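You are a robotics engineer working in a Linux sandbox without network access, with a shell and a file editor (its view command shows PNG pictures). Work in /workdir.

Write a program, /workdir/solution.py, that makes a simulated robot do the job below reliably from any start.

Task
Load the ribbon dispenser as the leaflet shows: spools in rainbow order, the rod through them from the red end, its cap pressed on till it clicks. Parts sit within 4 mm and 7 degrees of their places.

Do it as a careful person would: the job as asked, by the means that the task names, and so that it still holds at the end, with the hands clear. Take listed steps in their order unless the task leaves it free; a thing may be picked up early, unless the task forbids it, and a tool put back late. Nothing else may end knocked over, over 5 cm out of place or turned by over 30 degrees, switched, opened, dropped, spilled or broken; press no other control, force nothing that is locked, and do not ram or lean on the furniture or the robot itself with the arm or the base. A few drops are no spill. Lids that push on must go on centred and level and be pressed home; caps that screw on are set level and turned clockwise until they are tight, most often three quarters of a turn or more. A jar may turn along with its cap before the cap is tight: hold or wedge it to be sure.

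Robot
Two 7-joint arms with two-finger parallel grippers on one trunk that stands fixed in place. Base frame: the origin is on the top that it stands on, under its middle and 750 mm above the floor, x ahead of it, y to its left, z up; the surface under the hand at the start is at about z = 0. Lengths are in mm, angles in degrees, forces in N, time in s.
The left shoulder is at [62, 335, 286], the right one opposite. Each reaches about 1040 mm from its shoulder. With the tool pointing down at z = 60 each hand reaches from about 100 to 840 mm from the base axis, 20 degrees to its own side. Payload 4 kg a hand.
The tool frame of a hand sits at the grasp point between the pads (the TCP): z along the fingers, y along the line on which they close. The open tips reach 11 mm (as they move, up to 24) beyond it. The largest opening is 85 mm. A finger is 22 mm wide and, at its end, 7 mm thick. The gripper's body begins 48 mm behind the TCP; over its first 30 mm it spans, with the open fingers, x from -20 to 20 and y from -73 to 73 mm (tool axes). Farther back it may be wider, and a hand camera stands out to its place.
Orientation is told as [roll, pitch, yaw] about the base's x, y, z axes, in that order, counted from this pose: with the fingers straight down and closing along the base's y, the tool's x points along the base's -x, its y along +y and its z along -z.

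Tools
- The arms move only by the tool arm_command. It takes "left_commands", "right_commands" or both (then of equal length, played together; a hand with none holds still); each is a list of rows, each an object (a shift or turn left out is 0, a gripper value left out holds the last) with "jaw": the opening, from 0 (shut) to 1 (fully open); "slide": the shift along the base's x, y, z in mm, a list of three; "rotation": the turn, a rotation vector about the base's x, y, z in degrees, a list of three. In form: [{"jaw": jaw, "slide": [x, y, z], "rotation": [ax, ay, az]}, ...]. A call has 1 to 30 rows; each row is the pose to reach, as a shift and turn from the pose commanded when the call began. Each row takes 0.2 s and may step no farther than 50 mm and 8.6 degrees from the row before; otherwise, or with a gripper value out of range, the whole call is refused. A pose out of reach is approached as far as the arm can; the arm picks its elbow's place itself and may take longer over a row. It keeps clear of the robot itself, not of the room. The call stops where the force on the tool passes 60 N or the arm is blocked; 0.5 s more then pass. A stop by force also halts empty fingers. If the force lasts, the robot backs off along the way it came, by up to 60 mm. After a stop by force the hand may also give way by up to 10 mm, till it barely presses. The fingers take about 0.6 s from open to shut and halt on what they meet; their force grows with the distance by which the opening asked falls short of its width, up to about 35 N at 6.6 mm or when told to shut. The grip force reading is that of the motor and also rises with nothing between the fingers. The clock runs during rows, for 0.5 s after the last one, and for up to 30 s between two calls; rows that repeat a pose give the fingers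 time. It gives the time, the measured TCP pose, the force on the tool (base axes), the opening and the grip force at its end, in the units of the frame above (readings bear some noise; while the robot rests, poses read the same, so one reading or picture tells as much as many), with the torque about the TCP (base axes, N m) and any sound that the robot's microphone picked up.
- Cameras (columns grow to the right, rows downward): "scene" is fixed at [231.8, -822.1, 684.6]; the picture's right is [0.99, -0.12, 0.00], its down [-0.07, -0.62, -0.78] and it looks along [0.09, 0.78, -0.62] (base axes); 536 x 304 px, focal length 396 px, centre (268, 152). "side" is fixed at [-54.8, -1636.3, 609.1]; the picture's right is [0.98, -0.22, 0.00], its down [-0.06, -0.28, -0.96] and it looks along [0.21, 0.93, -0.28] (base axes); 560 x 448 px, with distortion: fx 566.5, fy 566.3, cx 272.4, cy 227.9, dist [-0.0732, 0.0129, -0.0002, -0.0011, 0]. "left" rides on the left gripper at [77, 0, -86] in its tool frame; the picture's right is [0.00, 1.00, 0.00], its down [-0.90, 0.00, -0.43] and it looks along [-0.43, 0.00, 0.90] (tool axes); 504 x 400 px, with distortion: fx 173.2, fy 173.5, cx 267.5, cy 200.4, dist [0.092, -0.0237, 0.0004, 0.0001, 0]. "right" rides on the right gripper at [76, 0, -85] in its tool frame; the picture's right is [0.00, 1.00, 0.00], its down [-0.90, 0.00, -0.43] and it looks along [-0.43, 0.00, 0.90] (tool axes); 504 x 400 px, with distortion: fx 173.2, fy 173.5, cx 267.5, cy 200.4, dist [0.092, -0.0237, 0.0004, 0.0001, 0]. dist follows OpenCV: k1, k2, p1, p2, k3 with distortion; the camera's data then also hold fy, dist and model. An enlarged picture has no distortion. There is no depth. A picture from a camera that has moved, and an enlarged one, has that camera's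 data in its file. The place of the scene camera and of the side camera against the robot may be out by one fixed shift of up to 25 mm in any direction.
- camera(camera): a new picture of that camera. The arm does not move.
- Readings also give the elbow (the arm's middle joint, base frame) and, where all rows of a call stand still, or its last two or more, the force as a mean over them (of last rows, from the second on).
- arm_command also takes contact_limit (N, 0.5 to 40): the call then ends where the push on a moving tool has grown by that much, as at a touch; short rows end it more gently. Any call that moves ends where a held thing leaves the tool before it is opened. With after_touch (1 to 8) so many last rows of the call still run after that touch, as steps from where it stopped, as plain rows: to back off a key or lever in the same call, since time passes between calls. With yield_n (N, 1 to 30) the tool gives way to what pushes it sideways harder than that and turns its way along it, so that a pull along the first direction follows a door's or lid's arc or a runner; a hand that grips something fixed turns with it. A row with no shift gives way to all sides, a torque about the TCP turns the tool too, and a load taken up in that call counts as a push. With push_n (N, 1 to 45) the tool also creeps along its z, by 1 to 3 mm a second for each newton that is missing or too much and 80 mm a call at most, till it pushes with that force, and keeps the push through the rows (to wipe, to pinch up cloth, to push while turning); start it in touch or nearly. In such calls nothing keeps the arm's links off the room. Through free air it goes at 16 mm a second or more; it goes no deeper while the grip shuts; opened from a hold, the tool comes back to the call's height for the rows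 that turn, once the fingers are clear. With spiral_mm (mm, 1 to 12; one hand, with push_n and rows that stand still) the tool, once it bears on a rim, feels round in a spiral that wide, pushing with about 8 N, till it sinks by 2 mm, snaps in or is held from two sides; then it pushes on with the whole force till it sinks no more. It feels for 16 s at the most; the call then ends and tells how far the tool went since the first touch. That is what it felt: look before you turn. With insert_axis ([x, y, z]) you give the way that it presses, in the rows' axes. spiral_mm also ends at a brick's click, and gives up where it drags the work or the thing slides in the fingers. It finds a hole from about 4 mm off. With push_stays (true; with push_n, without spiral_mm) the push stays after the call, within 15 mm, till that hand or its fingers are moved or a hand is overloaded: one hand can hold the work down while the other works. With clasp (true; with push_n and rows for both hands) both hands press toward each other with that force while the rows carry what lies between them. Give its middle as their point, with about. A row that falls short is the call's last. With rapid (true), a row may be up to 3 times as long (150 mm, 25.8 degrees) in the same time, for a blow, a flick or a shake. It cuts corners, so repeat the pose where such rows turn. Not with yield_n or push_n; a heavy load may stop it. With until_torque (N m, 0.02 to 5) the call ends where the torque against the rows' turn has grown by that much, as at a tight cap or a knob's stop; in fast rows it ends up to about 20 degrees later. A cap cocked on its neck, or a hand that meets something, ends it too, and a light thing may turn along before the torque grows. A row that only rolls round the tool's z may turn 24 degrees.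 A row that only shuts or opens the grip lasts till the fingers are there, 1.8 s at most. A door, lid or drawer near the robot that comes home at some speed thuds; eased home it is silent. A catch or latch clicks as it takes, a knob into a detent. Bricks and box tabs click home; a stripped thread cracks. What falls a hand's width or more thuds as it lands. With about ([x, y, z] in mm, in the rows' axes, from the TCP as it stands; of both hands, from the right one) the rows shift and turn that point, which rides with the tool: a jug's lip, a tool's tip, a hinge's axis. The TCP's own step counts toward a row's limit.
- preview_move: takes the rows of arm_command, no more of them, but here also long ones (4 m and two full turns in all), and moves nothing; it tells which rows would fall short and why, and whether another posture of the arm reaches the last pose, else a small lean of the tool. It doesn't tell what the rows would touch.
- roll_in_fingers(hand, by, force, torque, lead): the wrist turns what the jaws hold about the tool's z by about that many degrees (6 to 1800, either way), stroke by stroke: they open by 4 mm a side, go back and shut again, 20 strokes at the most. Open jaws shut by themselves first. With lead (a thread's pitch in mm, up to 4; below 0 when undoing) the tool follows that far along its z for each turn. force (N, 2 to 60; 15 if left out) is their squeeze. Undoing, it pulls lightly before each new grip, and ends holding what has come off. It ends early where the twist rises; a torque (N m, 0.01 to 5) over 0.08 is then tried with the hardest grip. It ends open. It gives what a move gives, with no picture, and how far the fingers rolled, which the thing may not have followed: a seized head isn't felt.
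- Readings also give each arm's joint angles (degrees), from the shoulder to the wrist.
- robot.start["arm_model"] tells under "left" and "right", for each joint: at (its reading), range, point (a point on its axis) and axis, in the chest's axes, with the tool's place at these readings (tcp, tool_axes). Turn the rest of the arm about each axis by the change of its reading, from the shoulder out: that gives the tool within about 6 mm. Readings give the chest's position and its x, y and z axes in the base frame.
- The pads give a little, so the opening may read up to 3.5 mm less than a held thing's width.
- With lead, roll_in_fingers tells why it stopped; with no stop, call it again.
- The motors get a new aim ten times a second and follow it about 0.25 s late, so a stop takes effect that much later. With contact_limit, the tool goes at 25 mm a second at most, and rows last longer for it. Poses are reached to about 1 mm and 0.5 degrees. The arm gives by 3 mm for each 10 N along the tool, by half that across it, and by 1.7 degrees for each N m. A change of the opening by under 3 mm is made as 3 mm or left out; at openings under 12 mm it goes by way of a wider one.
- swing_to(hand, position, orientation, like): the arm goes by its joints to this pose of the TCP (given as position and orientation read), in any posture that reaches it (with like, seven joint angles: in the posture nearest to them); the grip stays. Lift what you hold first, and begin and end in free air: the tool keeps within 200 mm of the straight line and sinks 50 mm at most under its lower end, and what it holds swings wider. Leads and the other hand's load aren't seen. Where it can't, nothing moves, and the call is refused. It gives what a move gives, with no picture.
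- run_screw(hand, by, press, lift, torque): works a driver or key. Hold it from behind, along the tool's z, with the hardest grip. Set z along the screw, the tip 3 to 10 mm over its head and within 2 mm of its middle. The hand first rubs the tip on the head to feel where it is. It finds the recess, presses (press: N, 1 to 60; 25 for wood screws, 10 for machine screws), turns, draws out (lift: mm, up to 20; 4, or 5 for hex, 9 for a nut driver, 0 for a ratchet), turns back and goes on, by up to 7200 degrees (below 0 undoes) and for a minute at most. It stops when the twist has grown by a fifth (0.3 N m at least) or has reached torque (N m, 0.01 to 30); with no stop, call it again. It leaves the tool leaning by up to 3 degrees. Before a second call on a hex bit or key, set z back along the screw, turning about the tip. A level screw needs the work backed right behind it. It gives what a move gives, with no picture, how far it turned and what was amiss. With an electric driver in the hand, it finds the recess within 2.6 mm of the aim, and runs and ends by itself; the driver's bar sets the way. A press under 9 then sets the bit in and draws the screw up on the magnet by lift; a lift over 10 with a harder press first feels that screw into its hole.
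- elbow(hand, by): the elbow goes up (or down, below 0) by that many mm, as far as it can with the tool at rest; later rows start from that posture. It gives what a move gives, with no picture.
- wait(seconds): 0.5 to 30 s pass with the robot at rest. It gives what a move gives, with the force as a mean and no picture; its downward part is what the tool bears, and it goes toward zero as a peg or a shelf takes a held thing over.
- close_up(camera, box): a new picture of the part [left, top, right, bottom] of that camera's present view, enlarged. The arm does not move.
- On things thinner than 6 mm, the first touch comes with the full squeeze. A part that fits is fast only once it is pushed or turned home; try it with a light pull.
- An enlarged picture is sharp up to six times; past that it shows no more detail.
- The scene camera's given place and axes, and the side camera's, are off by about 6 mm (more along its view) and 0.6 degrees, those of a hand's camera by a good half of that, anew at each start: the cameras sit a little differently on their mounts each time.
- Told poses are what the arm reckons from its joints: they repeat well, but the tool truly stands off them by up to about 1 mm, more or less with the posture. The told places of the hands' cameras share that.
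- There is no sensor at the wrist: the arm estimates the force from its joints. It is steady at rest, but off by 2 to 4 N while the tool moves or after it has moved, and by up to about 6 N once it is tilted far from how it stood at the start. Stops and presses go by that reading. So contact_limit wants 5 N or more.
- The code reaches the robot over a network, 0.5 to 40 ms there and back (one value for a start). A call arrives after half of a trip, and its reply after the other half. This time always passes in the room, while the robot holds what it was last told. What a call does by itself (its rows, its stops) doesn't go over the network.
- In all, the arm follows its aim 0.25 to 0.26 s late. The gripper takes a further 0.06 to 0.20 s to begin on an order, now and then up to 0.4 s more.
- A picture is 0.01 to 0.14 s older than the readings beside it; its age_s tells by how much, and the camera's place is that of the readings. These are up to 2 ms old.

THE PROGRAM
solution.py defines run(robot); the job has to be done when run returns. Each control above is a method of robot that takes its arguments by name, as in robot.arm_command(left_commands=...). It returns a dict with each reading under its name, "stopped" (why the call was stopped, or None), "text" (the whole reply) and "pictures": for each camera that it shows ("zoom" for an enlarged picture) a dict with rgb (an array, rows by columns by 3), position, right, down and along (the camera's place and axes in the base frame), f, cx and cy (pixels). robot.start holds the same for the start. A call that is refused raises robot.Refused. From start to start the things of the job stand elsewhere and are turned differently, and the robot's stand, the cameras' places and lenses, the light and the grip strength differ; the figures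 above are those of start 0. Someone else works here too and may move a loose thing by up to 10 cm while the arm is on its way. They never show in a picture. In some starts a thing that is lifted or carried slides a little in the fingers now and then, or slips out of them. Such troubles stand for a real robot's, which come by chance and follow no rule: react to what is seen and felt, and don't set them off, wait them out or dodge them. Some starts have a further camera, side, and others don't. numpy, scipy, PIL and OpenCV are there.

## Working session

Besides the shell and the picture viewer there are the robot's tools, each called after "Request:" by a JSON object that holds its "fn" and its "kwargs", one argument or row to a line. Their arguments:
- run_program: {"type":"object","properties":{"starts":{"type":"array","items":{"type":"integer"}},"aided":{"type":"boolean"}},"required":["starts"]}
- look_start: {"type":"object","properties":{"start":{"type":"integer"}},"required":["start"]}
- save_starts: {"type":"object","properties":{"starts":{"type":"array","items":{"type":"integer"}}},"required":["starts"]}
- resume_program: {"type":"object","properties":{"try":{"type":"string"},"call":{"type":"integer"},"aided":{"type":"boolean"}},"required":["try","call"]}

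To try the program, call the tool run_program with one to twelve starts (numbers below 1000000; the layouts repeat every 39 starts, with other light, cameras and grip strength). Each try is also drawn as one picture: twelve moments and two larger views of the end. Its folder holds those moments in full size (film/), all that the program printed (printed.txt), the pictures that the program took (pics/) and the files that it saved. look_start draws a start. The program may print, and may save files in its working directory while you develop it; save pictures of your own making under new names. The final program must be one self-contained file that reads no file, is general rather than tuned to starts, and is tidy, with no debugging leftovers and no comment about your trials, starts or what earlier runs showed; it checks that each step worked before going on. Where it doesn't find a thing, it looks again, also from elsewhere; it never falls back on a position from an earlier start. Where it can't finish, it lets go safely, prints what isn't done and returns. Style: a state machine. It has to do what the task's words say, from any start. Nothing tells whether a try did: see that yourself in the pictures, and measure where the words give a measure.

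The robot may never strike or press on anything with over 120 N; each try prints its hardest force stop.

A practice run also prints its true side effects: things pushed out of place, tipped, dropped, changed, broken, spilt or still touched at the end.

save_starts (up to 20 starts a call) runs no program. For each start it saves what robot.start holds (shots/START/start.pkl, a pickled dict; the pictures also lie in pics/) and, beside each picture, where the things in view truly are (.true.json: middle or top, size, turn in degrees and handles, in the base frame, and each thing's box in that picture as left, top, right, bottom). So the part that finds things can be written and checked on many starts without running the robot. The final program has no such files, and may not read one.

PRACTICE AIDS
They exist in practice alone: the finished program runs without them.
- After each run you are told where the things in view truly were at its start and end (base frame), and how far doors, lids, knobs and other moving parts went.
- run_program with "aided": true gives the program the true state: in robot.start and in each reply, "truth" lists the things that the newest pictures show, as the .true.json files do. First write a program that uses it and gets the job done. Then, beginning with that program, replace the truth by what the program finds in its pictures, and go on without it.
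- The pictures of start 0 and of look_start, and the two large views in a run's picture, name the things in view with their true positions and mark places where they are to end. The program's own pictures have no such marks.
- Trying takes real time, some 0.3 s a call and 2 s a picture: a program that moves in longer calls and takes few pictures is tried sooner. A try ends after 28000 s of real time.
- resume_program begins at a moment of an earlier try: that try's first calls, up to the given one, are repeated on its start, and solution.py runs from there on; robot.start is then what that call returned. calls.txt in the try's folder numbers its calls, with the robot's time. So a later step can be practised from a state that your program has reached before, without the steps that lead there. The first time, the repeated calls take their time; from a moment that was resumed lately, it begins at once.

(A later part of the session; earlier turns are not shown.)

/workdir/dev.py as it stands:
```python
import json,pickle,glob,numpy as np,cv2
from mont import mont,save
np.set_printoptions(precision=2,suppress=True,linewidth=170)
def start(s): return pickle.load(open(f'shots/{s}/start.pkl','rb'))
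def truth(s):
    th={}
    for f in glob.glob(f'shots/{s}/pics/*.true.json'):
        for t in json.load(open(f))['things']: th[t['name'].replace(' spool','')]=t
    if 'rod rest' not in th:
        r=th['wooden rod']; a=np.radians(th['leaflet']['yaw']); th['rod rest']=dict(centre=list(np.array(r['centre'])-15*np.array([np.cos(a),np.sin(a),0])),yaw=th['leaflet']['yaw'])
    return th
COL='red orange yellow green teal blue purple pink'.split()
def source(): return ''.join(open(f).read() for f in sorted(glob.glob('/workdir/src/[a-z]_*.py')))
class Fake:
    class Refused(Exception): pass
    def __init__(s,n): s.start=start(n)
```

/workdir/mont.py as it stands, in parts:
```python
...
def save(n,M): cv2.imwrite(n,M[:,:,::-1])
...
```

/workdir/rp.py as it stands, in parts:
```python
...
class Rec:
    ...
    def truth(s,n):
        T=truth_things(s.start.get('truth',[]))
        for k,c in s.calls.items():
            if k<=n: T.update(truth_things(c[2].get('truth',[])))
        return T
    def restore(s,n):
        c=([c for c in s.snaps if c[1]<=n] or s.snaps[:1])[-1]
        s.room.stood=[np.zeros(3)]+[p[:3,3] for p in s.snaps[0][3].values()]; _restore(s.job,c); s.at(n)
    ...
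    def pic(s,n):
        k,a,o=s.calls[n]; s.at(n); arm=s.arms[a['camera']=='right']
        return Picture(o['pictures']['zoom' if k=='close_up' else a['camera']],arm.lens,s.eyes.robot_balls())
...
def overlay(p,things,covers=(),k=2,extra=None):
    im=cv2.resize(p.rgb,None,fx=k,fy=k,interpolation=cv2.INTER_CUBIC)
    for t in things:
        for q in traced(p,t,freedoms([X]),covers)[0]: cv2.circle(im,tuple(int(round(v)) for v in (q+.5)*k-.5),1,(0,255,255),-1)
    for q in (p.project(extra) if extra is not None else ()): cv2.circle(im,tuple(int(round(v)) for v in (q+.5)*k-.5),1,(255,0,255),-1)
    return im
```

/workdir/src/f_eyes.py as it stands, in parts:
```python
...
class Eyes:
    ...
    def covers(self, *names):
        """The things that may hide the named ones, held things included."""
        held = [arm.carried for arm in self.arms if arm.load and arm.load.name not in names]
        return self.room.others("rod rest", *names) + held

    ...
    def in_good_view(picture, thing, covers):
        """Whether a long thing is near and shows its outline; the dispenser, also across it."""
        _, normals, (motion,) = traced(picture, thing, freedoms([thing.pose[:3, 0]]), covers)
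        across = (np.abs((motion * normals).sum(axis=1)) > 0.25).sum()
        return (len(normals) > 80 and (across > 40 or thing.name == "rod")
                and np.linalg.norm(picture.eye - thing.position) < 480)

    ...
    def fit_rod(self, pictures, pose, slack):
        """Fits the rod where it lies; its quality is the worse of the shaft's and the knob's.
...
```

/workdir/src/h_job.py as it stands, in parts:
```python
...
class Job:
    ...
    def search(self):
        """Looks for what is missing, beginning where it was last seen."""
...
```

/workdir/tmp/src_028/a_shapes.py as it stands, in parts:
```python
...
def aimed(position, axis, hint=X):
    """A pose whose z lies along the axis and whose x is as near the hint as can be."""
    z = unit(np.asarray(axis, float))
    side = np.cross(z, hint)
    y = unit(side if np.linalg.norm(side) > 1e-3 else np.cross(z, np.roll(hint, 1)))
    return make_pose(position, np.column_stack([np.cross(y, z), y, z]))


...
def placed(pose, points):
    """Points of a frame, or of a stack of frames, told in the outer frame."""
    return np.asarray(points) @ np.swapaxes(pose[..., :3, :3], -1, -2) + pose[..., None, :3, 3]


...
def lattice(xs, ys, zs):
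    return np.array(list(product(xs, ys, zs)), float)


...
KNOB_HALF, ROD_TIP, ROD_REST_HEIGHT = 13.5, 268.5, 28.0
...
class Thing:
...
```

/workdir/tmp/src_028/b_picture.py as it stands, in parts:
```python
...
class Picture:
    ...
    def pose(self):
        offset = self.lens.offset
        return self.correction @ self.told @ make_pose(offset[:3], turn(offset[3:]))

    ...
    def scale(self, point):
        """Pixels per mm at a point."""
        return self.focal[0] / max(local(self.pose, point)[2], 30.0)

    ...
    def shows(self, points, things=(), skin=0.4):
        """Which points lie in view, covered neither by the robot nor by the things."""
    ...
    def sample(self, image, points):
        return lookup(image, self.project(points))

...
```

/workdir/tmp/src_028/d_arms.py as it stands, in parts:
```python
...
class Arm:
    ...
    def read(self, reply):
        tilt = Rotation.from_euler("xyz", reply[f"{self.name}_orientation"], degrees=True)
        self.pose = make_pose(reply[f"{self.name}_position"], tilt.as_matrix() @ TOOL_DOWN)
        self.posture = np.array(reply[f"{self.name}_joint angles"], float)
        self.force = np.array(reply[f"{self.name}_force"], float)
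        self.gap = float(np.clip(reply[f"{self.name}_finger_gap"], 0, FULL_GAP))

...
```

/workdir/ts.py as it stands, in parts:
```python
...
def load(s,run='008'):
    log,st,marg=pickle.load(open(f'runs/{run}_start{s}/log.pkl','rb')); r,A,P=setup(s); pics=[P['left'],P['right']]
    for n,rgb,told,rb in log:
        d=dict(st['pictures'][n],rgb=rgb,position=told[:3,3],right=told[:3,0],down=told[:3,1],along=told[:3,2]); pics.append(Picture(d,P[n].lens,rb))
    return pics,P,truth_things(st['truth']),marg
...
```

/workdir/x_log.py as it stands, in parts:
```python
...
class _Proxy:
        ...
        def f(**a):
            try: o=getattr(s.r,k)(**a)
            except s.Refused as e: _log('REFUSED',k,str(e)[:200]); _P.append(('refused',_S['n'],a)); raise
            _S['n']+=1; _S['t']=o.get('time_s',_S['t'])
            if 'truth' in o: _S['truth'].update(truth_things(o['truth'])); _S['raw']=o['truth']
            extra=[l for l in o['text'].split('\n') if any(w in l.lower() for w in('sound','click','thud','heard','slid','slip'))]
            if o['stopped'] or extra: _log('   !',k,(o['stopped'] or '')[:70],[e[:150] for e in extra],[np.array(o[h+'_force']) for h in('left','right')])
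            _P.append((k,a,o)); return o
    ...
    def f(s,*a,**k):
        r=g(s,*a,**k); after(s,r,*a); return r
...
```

```bash
cd /workdir && sed -n 44,207p src/d_arms.py
```

```text
    return np.concatenate(gaps).reshape(len(sets), -1).min(axis=1)


class Chain:
    """The kinematics of one arm, for stacks of postures."""

    def __init__(self, model, chest):
        self.told, self.limits = np.array(model["at"]), np.array(model["range"]).T
        self.points = placed(chest, [*model["point"], model["tcp"]])
        self.axes = unit(np.array(model["axis"]) @ chest[:3, :3].T)
        self.tool = Rotation.from_matrix(chest[:3, :3] @ np.array(model["tool_axes"]).T).as_matrix()
        (pose,), (joints,), (axes,) = self.forward(np.zeros((1, 7)))
        self.signs, self.upright = np.sign(axes[:, 1] + axes[:, 2]), pose[:3, :3]
        self.shoulder = np.array([*joints[0, :2], joints[1, 2]])
        self.lengths = np.diff([*joints[1::2, 2], pose[2, 3]])
        self.column = balls(np.linspace(self.shoulder * (1, 1, 0.05), self.shoulder, 8), 50)

    def forward(self, postures):
        """The tool's poses, and the joints' places and axes."""
        change = np.radians(postures - self.told)[..., None, None]
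        rotation = np.tile(np.eye(3), (len(postures), 1, 1))
        point, joints, axes = np.tile(self.points[0], (len(postures), 1)), [], []
        for j, axis in enumerate(self.axes):
            joints.append(point)
            axes.append(rotation @ axis)
            cross = np.cross(np.eye(3), axis)
            rotation = rotation @ (np.eye(3) + np.sin(change[:, j]) * cross
                                   + (1 - np.cos(change[:, j])) * (cross @ cross))
            point = point + rotation @ (self.points[j + 1] - self.points[j])
        return make_pose(point, rotation @ self.tool), np.stack(joints, 1), np.stack(axes, 1)

    def follow(self, postures, poses, steps=4):
        """The nearest postures that give the poses, and which of them get there."""
        for _ in range(steps):
            now, joints, axes = self.forward(postures)
            twist = np.cross(now[:, :3, :3], poses[:, :3, :3], axis=1).sum(axis=2) / 2
            miss = np.hstack([(poses - now)[:, :3, 3] / 300, twist])
            effect = np.concatenate([np.cross(axes, now[:, None, :3, 3] - joints) / 300, axes], 2)
            square = effect.transpose(0, 2, 1) @ effect + 1e-3 * np.eye(6)
            change = effect @ np.linalg.solve(square, miss[..., None])
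            postures = postures + np.degrees(change[..., 0])
        return postures, np.linalg.norm(miss, axis=1) < 0.01

    def solve(self, poses):
        """Postures for the poses: their pose's index, their elbow's swivel, their angles."""
        upper, fore, hand = self.lengths
        swivels = np.arange(-80, 81, 20)
        index, swivel = np.repeat(np.arange(len(poses)), len(swivels)), np.tile(swivels, len(poses))
        reach = poses[index, :3, 3] - hand * poses[index, :3, 2] - self.shoulder
        span = np.linalg.norm(reach, axis=1, keepdims=True).clip(upper - fore + 1, upper + fore - 1)
        along = (upper ** 2 - fore ** 2 + span ** 2) / (2 * span)
        side = unit(np.cross(Z, reach))
        lean = np.radians(swivel)[:, None]
        out = np.cos(lean) * np.cross(unit(reach), side) + np.sin(lean) * side
        first = unit(along * unit(reach) + np.sqrt(upper ** 2 - along ** 2) * out)
        second = unit(reach - upper * first)
        hinge = unit(np.cross(first, second))
        frames = [np.stack([np.cross(hinge, z), hinge, z], axis=2) for z in (first, second)]
        wrist = frames[1].transpose(0, 2, 1) @ poses[index, :3, :3] @ self.upright.T
        bend = np.degrees(np.arccos((first * second).sum(axis=1, keepdims=True).clip(-1, 1)))
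        postures = np.vstack([np.hstack([a, bend, b]) for a, b in
                              product(self.ball_joint(frames[0]), self.ball_joint(wrist))])
        postures = (postures * self.signs + 180) % 360 - 180
        fit = self.leeway(postures).min(axis=1) > 3
        return np.tile(index, 4)[fit], np.tile(swivel, 4)[fit], postures[fit]

    @staticmethod
    def ball_joint(r):
        """Both sets of turns about z, y and z that make each rotation."""
        turns = np.degrees(np.column_stack([np.arctan2(r[:, 1, 2], r[:, 0, 2]),
                                            np.arccos(r[:, 2, 2].clip(-1, 1)),
                                            np.arctan2(r[:, 2, 1], -r[:, 2, 0])]))
        return turns, turns * (1, -1, 1) + (180, 0, 180)

    def leeway(self, postures):
        return np.minimum(postures - self.limits[0], self.limits[1] - postures)

    def link_balls(self, joints):
        """Balls along the upper arm and the forearm."""
        share = np.linspace(0, 1, 8)[1:, None]
        centres = np.concatenate([joints[:, a, None] * (1 - share) + joints[:, b, None] * share
                                  for a, b in ((1, 3), (3, 5))], axis=1)
        return np.concatenate([centres, np.full((*centres.shape[:2], 1), LINK_RADIUS)], axis=2)


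class Arm:
    """One arm: its readings, what it holds, and its plain moves."""

    def __init__(self, robot, name):
        self.robot, self.name, self.other, self.lens = robot, name, None, Lens()
        start = robot.start
        chest = make_pose(start["chest position"], np.array(start["chest axes"]).T)
        self.chain = Chain(start["arm_model"][name], chest)
        self.read(start)
        self.mount = np.linalg.inv(self.pose) @ camera_pose(start["pictures"][name])
        self.load = None   # the held thing, with its pose in the tool frame
        self.claim = None  # the balls of the space that it needs while it may not be sent away

    def read(self, reply):
        tilt = Rotation.from_euler("xyz", reply[f"{self.name}_orientation"], degrees=True)
        self.pose = make_pose(reply[f"{self.name}_position"], tilt.as_matrix() @ TOOL_DOWN)
        self.posture = np.array(reply[f"{self.name}_joint angles"], float)
        self.force = np.array(reply[f"{self.name}_force"], float)
        self.gap = float(np.clip(reply[f"{self.name}_finger_gap"], 0, FULL_GAP))

    def take_in(self, reply):
        self.read(reply)
        self.other.read(reply)
        return reply

    @property
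    def carried(self):
        return Thing(self.load.name, self.pose @ self.load.pose)

    def hold(self, pose):
        """Notes where the load is now."""
        self.load = Thing(self.load.name, np.linalg.inv(self.pose) @ pose)

    def filling(self):
        """The balls of the hand and of its load, in the tool frame."""
        return hand_filling(self.gap, self.load)

    def body(self, postures=None, filling=None):
        """The balls of the links and the hand, for each posture."""
        poses, joints, _ = self.chain.forward(self.posture[None] if postures is None else postures)
        hands = placed_balls(poses, self.filling() if filling is None else filling)
        return np.concatenate([self.chain.link_balls(joints), hands], axis=1)

    def command(self, rows, **limits):
        return self.take_in(self.robot.arm_command(**{f"{self.name}_commands": rows}, **limits))

    def glide(self, pose, step=30.0, **limits):
        """Moves the tool straight to a pose and returns the reply."""
        shift, twist = difference(self.pose, pose)
        count = int(min(max(np.linalg.norm(shift) / step, np.linalg.norm(twist) / 6), 28)) + 1
        shares = [*(np.arange(count) + 1) / count, 1.0]
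        rows = [{"slide": (shift * share).tolist(), "rotation": (twist * share).tolist()}
                for share in shares]
        return self.command(rows, **limits)

    def move(self, *poses, **limits):
        """Moves the tool straight to each pose in turn; it is not meant to touch anything."""
        for pose in poses:
            stopped = self.glide(pose, **limits)["stopped"]
            if not stopped and distance(self.pose, pose) > 3:
                self.take_in(self.robot.wait(seconds=1))
            if stopped or distance(self.pose, pose) > 8:
                raise Setback(stopped or f"the {self.name} hand fell short")

    def set_gap(self, gap):
        self.command([{"jaw": float(np.clip(gap / FULL_GAP, 0, 1))}] * 2)

    def swing(self, posture):
        pose = self.chain.forward(posture[None])[0][0]
        tilt = Rotation.from_matrix(pose[:3, :3] @ TOOL_DOWN).as_euler("xyz", degrees=True)
        return self.take_in(self.robot.swing_to(hand=self.name, position=pose[:3, 3].tolist(),
                                                orientation=tilt.tolist(), like=posture.tolist()))


def hand_filling(gap, load=None):
    hand = hand_balls(round(gap))
    return hand if load is None else np.vstack([hand, placed_balls(load.pose, load.shape.filling)])
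```

```bash
cd /workdir && cat > tmp/d347.py <<'E'
from rp import *
from PIL import Image
R=Rec('031_start347'); last=None
for k,c in R.calls.items():
    for t in c[2].get('truth',[]):
        if t['name']=='ribbon dispenser' and (t['centre'],t['yaw'])!=last: last=(t['centre'],t['yaw']); print(k,c[0],last)
R.restore(20); p=R.pic(20)
Image.fromarray(np.hstack([overlay(p,[R.room.things['dispenser']],k=1),np.array(Image.open('runs/031_start347/film/05_%s'%[f for f in __import__('os').listdir('runs/031_start347/film') if f.startswith('05')][0][3:]).convert('RGB').resize((640,400)))])).save('tmp/v.png')
E
./py tmp/d347.py | head -20
```

```text
1 swing_to ([276.0, -124.0, 29.0], -76.0)
17 swing_to ([230.0, -176.0, 29.0], -74.0)
22 arm_command ([230.0, -175.0, 29.0], -74.0)
23 arm_command ([230.0, -175.0, 29.0], -73.0)
31 arm_command ([231.0, -174.0, 29.0], -73.0)
46 arm_command ([231.0, -174.0, 29.0], -72.0)
47 arm_command ([231.0, -173.0, 29.0], -72.0)
54 arm_command ([231.0, -172.0, 29.0], -72.0)
62 arm_command ([231.0, -172.0, 29.0], -71.0)
63 arm_command ([232.0, -170.0, 29.0], -71.0)
71 arm_command ([232.0, -169.0, 29.0], -71.0)
79 arm_command ([232.0, -168.0, 29.0], -71.0)
87 arm_command ([232.0, -167.0, 29.0], -70.0)
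```

View /workdir/tmp/v.png

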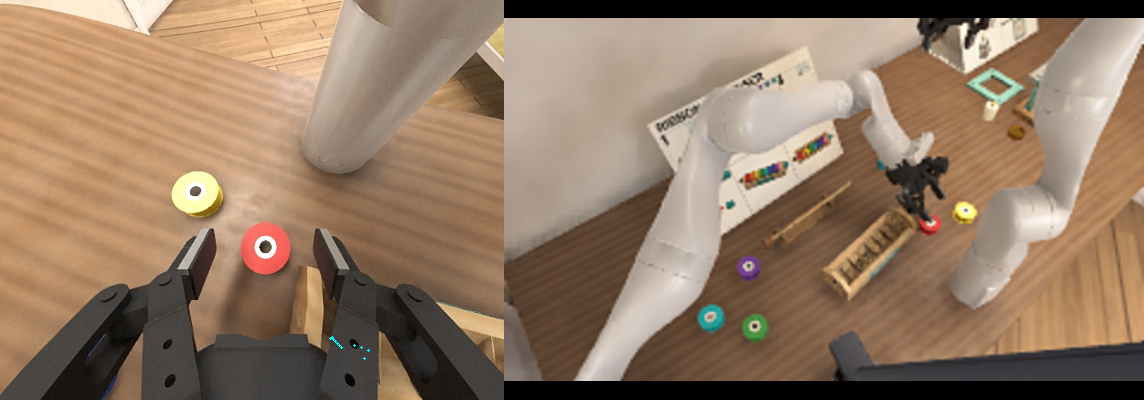

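```bash
cd /workdir; cat > tmp/moved.py <<'E'
# which things jump between calls though no hand is at them
import pickle,sys,glob,numpy as np
for f in sorted(glob.glob('runs/0[23]*_start*/calls.pkl')):
    try: P=pickle.load(open(f,'rb'))
    except Exception as e: continue
    last={}; n=0; out=[]; st=None; tips=[]
    for c in P:
        if c[0]=='snap': st=c[2]; continue
        if c[0]=='refused': continue
        o=c[1] if n==0 else c[2]; n+=1
        if 'left_position' in o: tips.append([o['left_position'],o['right_position']])
        for t in o.get('truth',[]):
            nm=t['name']; p=np.array(t['centre'],float)
            if nm=='leaflet' and (t['size'][0]<400 or p[1]<-400): continue
            if not any(k in nm for k in('spool','ribbon','rod','end cap','leaflet')): continue
            if nm in last:
                q,k=last[nm]; d=np.linalg.norm(p-q)
                near=min(np.linalg.norm(np.array(tips[max(k-1,0):]).reshape(-1,3)-q,axis=1))
                if 15<d<130 and abs(p[2]-q[2])<1.5 and (near>70 if 'rod' not in nm and 'ribbon' not in nm else near>150 or ('ribbon' in nm and near>75)) and not('spool' in nm and p[2]>30): out.append(f'{nm}@{n-1}({st}) {d:.0f}mm near{near:.0f}')
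            last[nm]=(p,len(tips))
    if out: print(f.split('/')[1],out[:4])
E
./py tmp/moved.py | cut -c1-200
```

```text
020_start63 ['ribbon dispenser@20(red) 97mm near149']
021_start64 ['end cap@1(cap) 88mm near467', 'end cap@172(teal) 66mm near133', 'end cap@280(teal) 34mm near134', 'end cap@281(teal) 34mm near134']
023_start102 ['red spool@28(red) 76mm near77']
023_start105 ['blue spool@60(yellow) 82mm near128']
023_start107 ['purple spool@93(teal) 53mm near197']
023_start110 ['ribbon dispenser@18(red) 53mm near183']
024_start114 ['end cap@263(cap) 62mm near82']
024_start119 ['pink spool@24(red) 86mm near126']
024_start120 ['pink spool@146(pink) 57mm near79']
027_start293 ['yellow spool@58(yellow) 97mm near76']
029_start332 ['orange spool@58(orange) 23mm near74']
031_start347 ['ribbon dispenser@17(red) 69mm near103']
031_start352 ['wooden rod@239(rod) 22mm near228']
```

```bash
cd /workdir && f(){ grep -E "look|LOSE|TEST|STATE (give|study|rel|set_d)|SETBACK|grip" runs/$1/log.txt | sed -n "/$2/,\$p" | cut -c1-125 | head -$3; }; f 031_start348 "TEST DROP rod" 75 | awk '!/lost \[.rod.\]/ || NR%4==0'; for r in 346 349; do n=$(grep -n "closed to 0" runs/031_start$r/log.txt | tail -1 | cut -d: -f1); sed -n "$((n-7)),$((n+10))p" runs/031_start$r/log.txt | cut -c1-130; echo; done
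```

```text
 353.8 #189   ! TEST DROP rod [370.3 183.8  98.9]
 356.1 #190 SETBACK test drop
 356.1 #190   LOSE rod [('rod', 0.8, 154), ('knob', 0.59, 48), ('cap', 0.68, 105)]
 358.4 #192   look  | lost ['rod'] votes 2.8 leaf
 367.3 #195   look cap:1.9 dis:0.3 rod:28.7 | lost [] votes 2.8 leaf
 367.3 #195 SETBACK no arm has a free way there
 374.5 #197   look  | lost [] votes 2.8 leaf
 374.5 #198   look cap:1.3 | lost [] votes 2.8 leaf
 374.5 #198 STATE study rod
 378.6 #200   look cap:0.5 dis:0.3 | lost [] votes 2.8 leaf
 378.6 #200 SETBACK no arm has a free way there
 383.3 #202   look  | lost [] votes 2.8 leaf
 383.3 #203   look cap:1.0 | lost [] votes 2.8 leaf
 383.3 #203 STATE study rod
 387.4 #205   look dis:0.3 | lost [] votes 2.8 leaf
 387.4 #205 SETBACK no arm has a free way there
 393.4 #207   look  | lost [] votes 2.8 leaf
 393.4 #208   look cap:1.2 | lost [] votes 2.8 leaf
 393.4 #208 STATE study rod
 397.3 #210   look dis:1.7 | lost [] votes 3.0 leaf
 397.3 #210 SETBACK no arm has a free way there
 401.4 #212   look  | lost [] votes 3.0 leaf
 401.4 #213   look cap:1.1 | lost [] votes 3.0 leaf
 401.4 #213 STATE study rod
 405.3 #215   look dis:2.6 | lost [] votes 3.3 leaf
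 405.3 #215 STATE relocate rod
 424.7 #219   look cap:2.0 dis:1.0 | lost [] votes 3.3 leaf
 430.0 #222   grip 80.0
 439.5 #230   look cap:0.9 dis:1.2 | lost [] votes 3.3 leaf
 446.6 #233   look cap:1.1 dis:2.2 | lost [] votes 3.7 leaf
 455.9 #236   look dis:1.4 rod:10.3 | lost [] votes 4.1 leaf
 460.4 #239   look dis:1.6 rod:10.0 | lost [] votes 4.4 leaf
 465.4 #242   grip 0.0
 465.4 #242   LOSE rod [('knob', 0.15, 43), ('rod', 0.76, 161), ('knob', 0.22, 43)]
 465.4 #242 SETBACK the fingers closed to 0 mm
 476.2 #249   look cap:1.2 dis:1.7 rod:254.7 | lost [] votes 4.4 leaf
 491.5 #253   look rod:251.4 | lost [] votes 4.4 leaf
 495.6 #256   look rod:255.1 | lost [] votes 4.4 leaf
 506.5 #260   look rod:254.7 | lost [] votes 4.4 leaf
 511.2 #263   grip 23.6
 514.1 #265   ! TEST DROP rod [283.4 195.1  75.2]
 516.4 #266 SETBACK test drop
 516.4 #266   LOSE rod [('knob', 0.66, 47), ('rod', 0.87, 157), ('knob', 0.66, 47)]
 535.3 #275   look cap:1.9 | lost ['rod'] votes 4.4 leaf
 552.1 #282   look rod:255.2 | lost [] votes 4.4 leaf
 560.5 #285   look rod:256.4 | lost [] votes 4.4 leaf
 565.1 #288   grip 24.0
 568.5 #290   ! TEST DROP rod [229.  265.4  85.9]
 570.8 #291 SETBACK test drop
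 570.8 #291   LOSE rod [('knob', 0.54, 47), ('rod', 0.81, 92), ('knob', 0.54, 47)]
 579.1 #295   look cap:1.9 | lost ['rod'] votes 4.4 leaf
 589.6 #299   look cap:1.7 dis:3.1 rod:256.3 | lost [] votes 4.4 leaf
 589.6 #299 STATE give_up rod
 569.7 #305   look dis:0.1 | lost [] votes 10.6 leaf
 572.1 #307   glide off [1.  0.  0.7] [0.  0.  0.1]
 573.2 #308 STATE fetch cap
 586.4 #311   reach right 9.7 [ 216.7 -388.    94.5] [-6.8 -1.8 -7.1] dq 0
 587.5 #313   look cap:0.7 | lost [] votes 10.6 leaf
 592.1 #316   grip 0.0
 592.1 #316   LOSE cap [('dispenser', 0.43, 280), ('dispenser', 0.41, 228), ('cap', 0.92, 96)]
 592.1 #316 SETBACK the fingers closed to 0 mm
 592.1 #316 STATE recover cap
 592.1 #316   let go [1.2 0.3 1.4]
 595.5 #319 STATE search cap
 602.6 #321   reach left 0.5 [ 252.1 -292.3  207.5] [-2.4 -4.7 -8.5] dq 1
 602.6 #322   home? cap False ('cap', 0.16, 78) [-0.5 -0.5  0.1]
 602.6 #322   look cap:0.7 dis:0.5 | lost [] votes 10.6 leaf
 602.6 #322 STATE fetch cap
 612.9 #324   reach right 10.5 [ 170.9 -368.6   94.4] [-6.8  1.8 -7.1] dq 1
 613.8 #326   look cap:1.0 dis:1.7 | lost [] votes 10.6 leaf
 618.8 #330   grip 24.1

 636.6 #314   look cap:0.9 dis:1.3 | lost [] votes 10.2 leaf
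 638.1 #316   look cap:0.9 dis:1.3 | lost [] votes 10.6 leaf
 641.5 #319 STATE fetch cap
 650.5 #321   reach right 9.5 [ 174.4 -168.4   95.3] [-7.1  0.  -7.1] dq 0
 651.4 #323   look cap:1.8 | lost [] votes 10.6 leaf
 656.1 #326   grip 0.0
 656.1 #326   LOSE cap [('dispenser', 0.41, 92), ('cap', 0.62, 108), ('cap', 0.74, 95)]
 656.1 #326 SETBACK the fingers closed to 0 mm
 656.1 #326 STATE recover cap
 656.1 #326   let go [ 1.3 -1.4 -0.9]
 659.5 #329 STATE search cap
 665.9 #331   reach left 0.4 [ 296.5 -116.   181.2] [-6.2 -2.4 -7.5] dq 2
 665.9 #332   home? cap False ('cap', 0.04, 66) [-1.3 -1.1 -0. ]
 665.9 #332   look cap:0.7 dis:0.7 | lost [] votes 10.6 leaf
 665.9 #332 STATE fetch cap
 676.7 #334   reach right 10.3 [ 162.4 -255.3   94.5] [-6.1 -3.5 -7.1] dq 1
 677.6 #336   look cap:1.0 | lost [] votes 10.6 leaf
 682.8 #340   grip 23.9
```

```bash
cd /workdir && cat > tmp/d348.py <<'E'
from rp import *
from PIL import Image
R=Rec('031_start348'); ims=[]
for n in (195,200,239,260):
    R.restore(n if n!=239 else 242); p=R.pic(n); rod=R.room.things.get('rod')
    if n==239: rod=[Thing('rod',c[3]['rod']) for c in R.snaps if c[1]<=239][-1]
    tr=[t['centre'] for k in range(n-3,n+1) for t in R.calls[k][2].get('truth',[]) if t['name']=='wooden rod']
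    print(n,rod.position,placed(rod.pose,[ROD_TIP*Z])[0],placed(rod.pose,[127.5*Z])[0],tr[-1:],p.scale(rod.position),R.eyes.in_good_view(p,rod,R.eyes.covers('rod')),R.eyes.fit_rod([p],rod.pose,1)[1:])
    ims.append(overlay(p,[rod],k=1))
Image.fromarray(np.vstack([np.hstack(ims[:2]),np.hstack(ims[2:])])).save('tmp/v.png')
E
./py tmp/d348.py | head -20
```

```text
195 [ 341.4 -112.8   12.1] [326.4 155.1   4.1] [334.3  14.4   8.3] [[337.0, 43.0, 8.0]] 0.43270806792741756 True (0.37426994352696435, 124)
200 [ 341.4 -112.8   12.1] [326.4 155.1   4.1] [334.3  14.4   8.3] [[337.0, 43.0, 8.0]] 0.7580222178565559 True (0.6550544913572321, 136)Traceback (most recent call last):
  File "/workdir/tmp/d348.py", line 6, in <module>
    if n==239: rod=[Thing('rod',c[3]['rod']) for c in R.snaps if c[1]<=239][-1]
                                ~~~~^^^^^^^
KeyError: 'rod'
```

View /workdir/tmp/v.png

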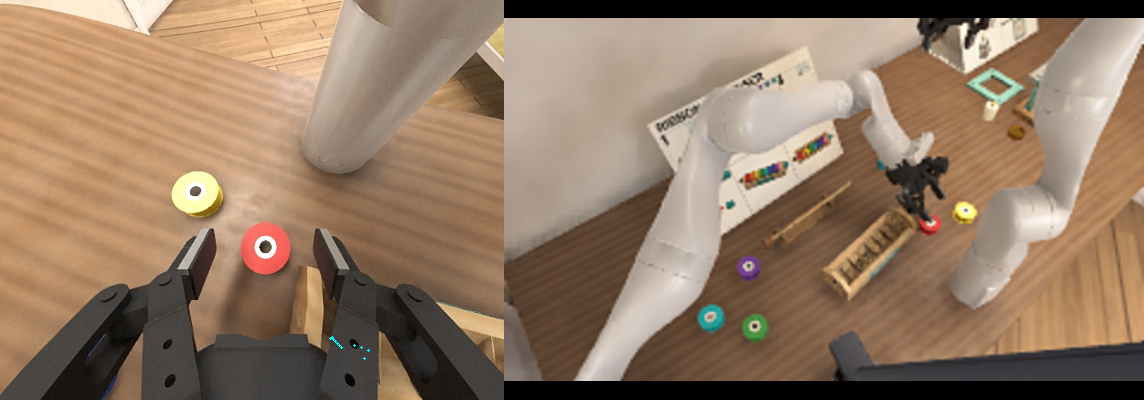

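```bash
cd /workdir && sed -i "s/for c in R.snaps if c\[1\]<=239\]/for c in R.snaps if c[1]<=239 and 'rod' in c[3]]/" tmp/d348.py && ./py tmp/d348.py | tail -2
```

```text
239 [350.5 -88.   11.4] [321.9 178.8   3.4] [336.9  38.7   7.6] [[337.0, 43.0, 8.0]] 1.0369304380897462 True (0.45924669555280095, 161)
260 [270.9 161.   11.9] [334.6 -99.7   3.9] [301.1  37.2   8.1] [[301.0, 37.0, 8.0]] 0.9548286805524677 True (0.7351649292140655, 157)
```

View /workdir/tmp/v.png

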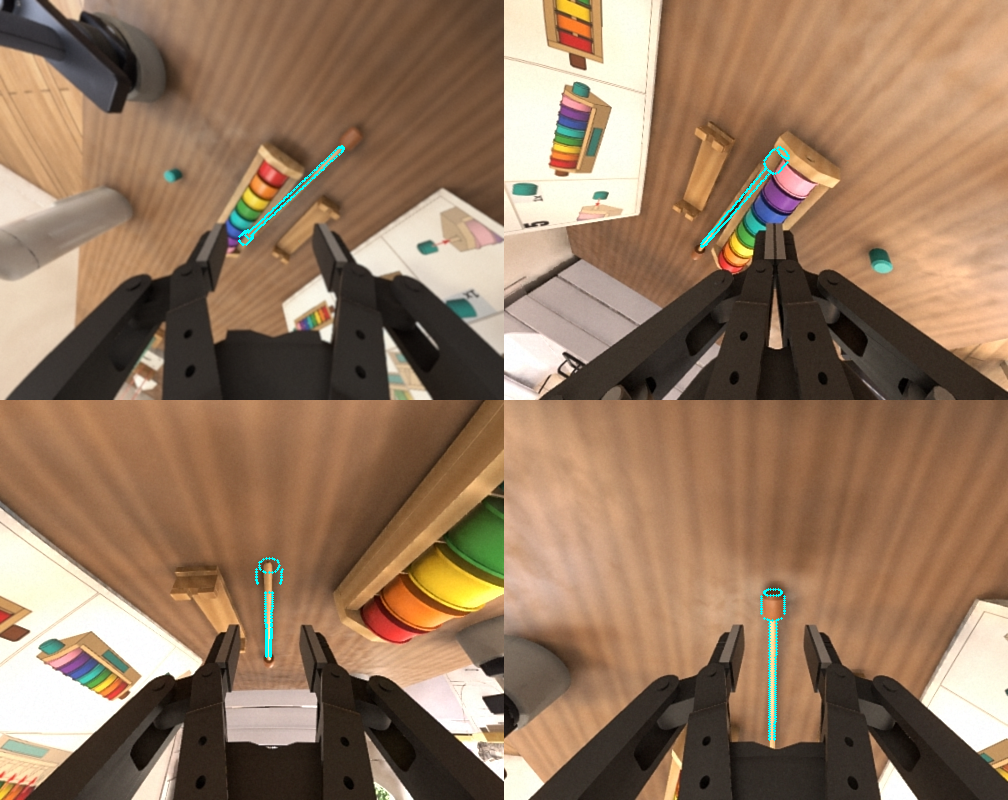

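```bash
cd /workdir && cat > tmp/knobc.py <<'E'
from rp import *
import glob
def paleness(t): return 0.6*t[...,2]-6*(t[...,0]+t[...,1])
def step(p,pose,cov):
    pts=placed(pose,lattice((0,),(0,),(-6,0,6,25,40,55)))
    if p.shows(pts,cov).all() and p.scale(pts[0])>.35: return np.diff(paleness(p.sample(p.tones,pts)).reshape(2,3).mean(axis=1))[0]
for run in sys.argv[1:]:
    log=open(f'runs/{run}/log.txt').read().splitlines(); R=Rec(run); a=[];b=[]
    for l in log:
        m=re.search(r'#(\d+)   look .*rod:([\d.]+)',l)
        if not m or float(m.group(2))>3: continue
        n=int(m.group(1)); c=[c for c in R.snaps if c[1]<=n]
        if not c or 'rod' in c[-1][4]: continue
        R.restore(n); p=R.pic(n); T=R.truth(n)['rod'].pose
        if abs(T[2,3]-28)>.6 or any(x.load for x in R.arms): continue
        f=R.eyes.fit_rod([p],T,.5); cov=R.eyes.covers('rod')
        s=step(p,f.pose,cov); r=step(p,aimed(placed(f.pose,[255*Z])[0],-f.pose[:3,2]),cov)
        if s is not None: a.append(s)
        if r is not None: b.append(r)
    if a: print(run,len(a),'true min %.2f med %.2f'%(min(a),np.median(a)),'reversed max %.2f'%max(b,default=-9))
E
ls runs | grep -E "^(027|028|031)" | xargs -n 4 -P 2 ./py tmp/knobc.py 2>&1 | sort | cut -c1-100
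```

```text
027_start204 2 true min 1.18 med 1.19 reversed max 0.15
027_start207 3 true min 1.17 med 1.20 reversed max -0.00
027_start276 3 true min 1.23 med 1.41 reversed max -0.02
027_start282 2 true min 1.12 med 1.17 reversed max 0.11
027_start284 3 true min 0.93 med 1.24 reversed max 0.03
027_start285 2 true min 1.05 med 1.11 reversed max -0.06
027_start288 2 true min 1.20 med 1.31 reversed max -9.00
027_start293 5 true min 1.07 med 1.21 reversed max 0.12
027_start300 4 true min 1.11 med 1.23 reversed max -9.00
027_start306 7 true min 0.89 med 1.19 reversed max 0.07
027_start307 2 true min 0.93 med 0.95 reversed max -0.04
027_start311 2 true min 1.21 med 1.23 reversed max -9.00
028_start105 7 true min 0.86 med 1.32 reversed max 0.18
028_start112 1 true min 1.07 med 1.07 reversed max 0.08
028_start117 6 true min 0.96 med 1.22 reversed max 0.07
028_start119 9 true min 1.05 med 1.23 reversed max 0.11
028_start123 7 true min 1.01 med 1.25 reversed max 0.01
028_start204 4 true min 1.06 med 1.15 reversed max 0.17
028_start207 2 true min 1.22 med 1.26 reversed max -9.00
028_start285 3 true min 1.23 med 1.41 reversed max -9.00
028_start320 6 true min 0.83 med 1.14 reversed max -0.09
028_start321 3 true min 0.97 med 1.05 reversed max 0.18
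031_start340 2 true min 0.96 med 1.07 reversed max 0.04
031_start346 2 true min 1.14 med 1.19 reversed max -0.05
031_start347 1 true min 1.13 med 1.13 reversed max -0.02
031_start348 7 true min 0.89 med 1.23 reversed max 0.15
031_start349 6 true min 0.99 med 1.13 reversed max 0.20
031_start350 4 true min 1.06 med 1.23 reversed max 0.04
031_start351 6 true min 1.04 med 1.16 reversed max 0.05
031_start352 9 true min 0.89 med 1.18 reversed max 0.03
```

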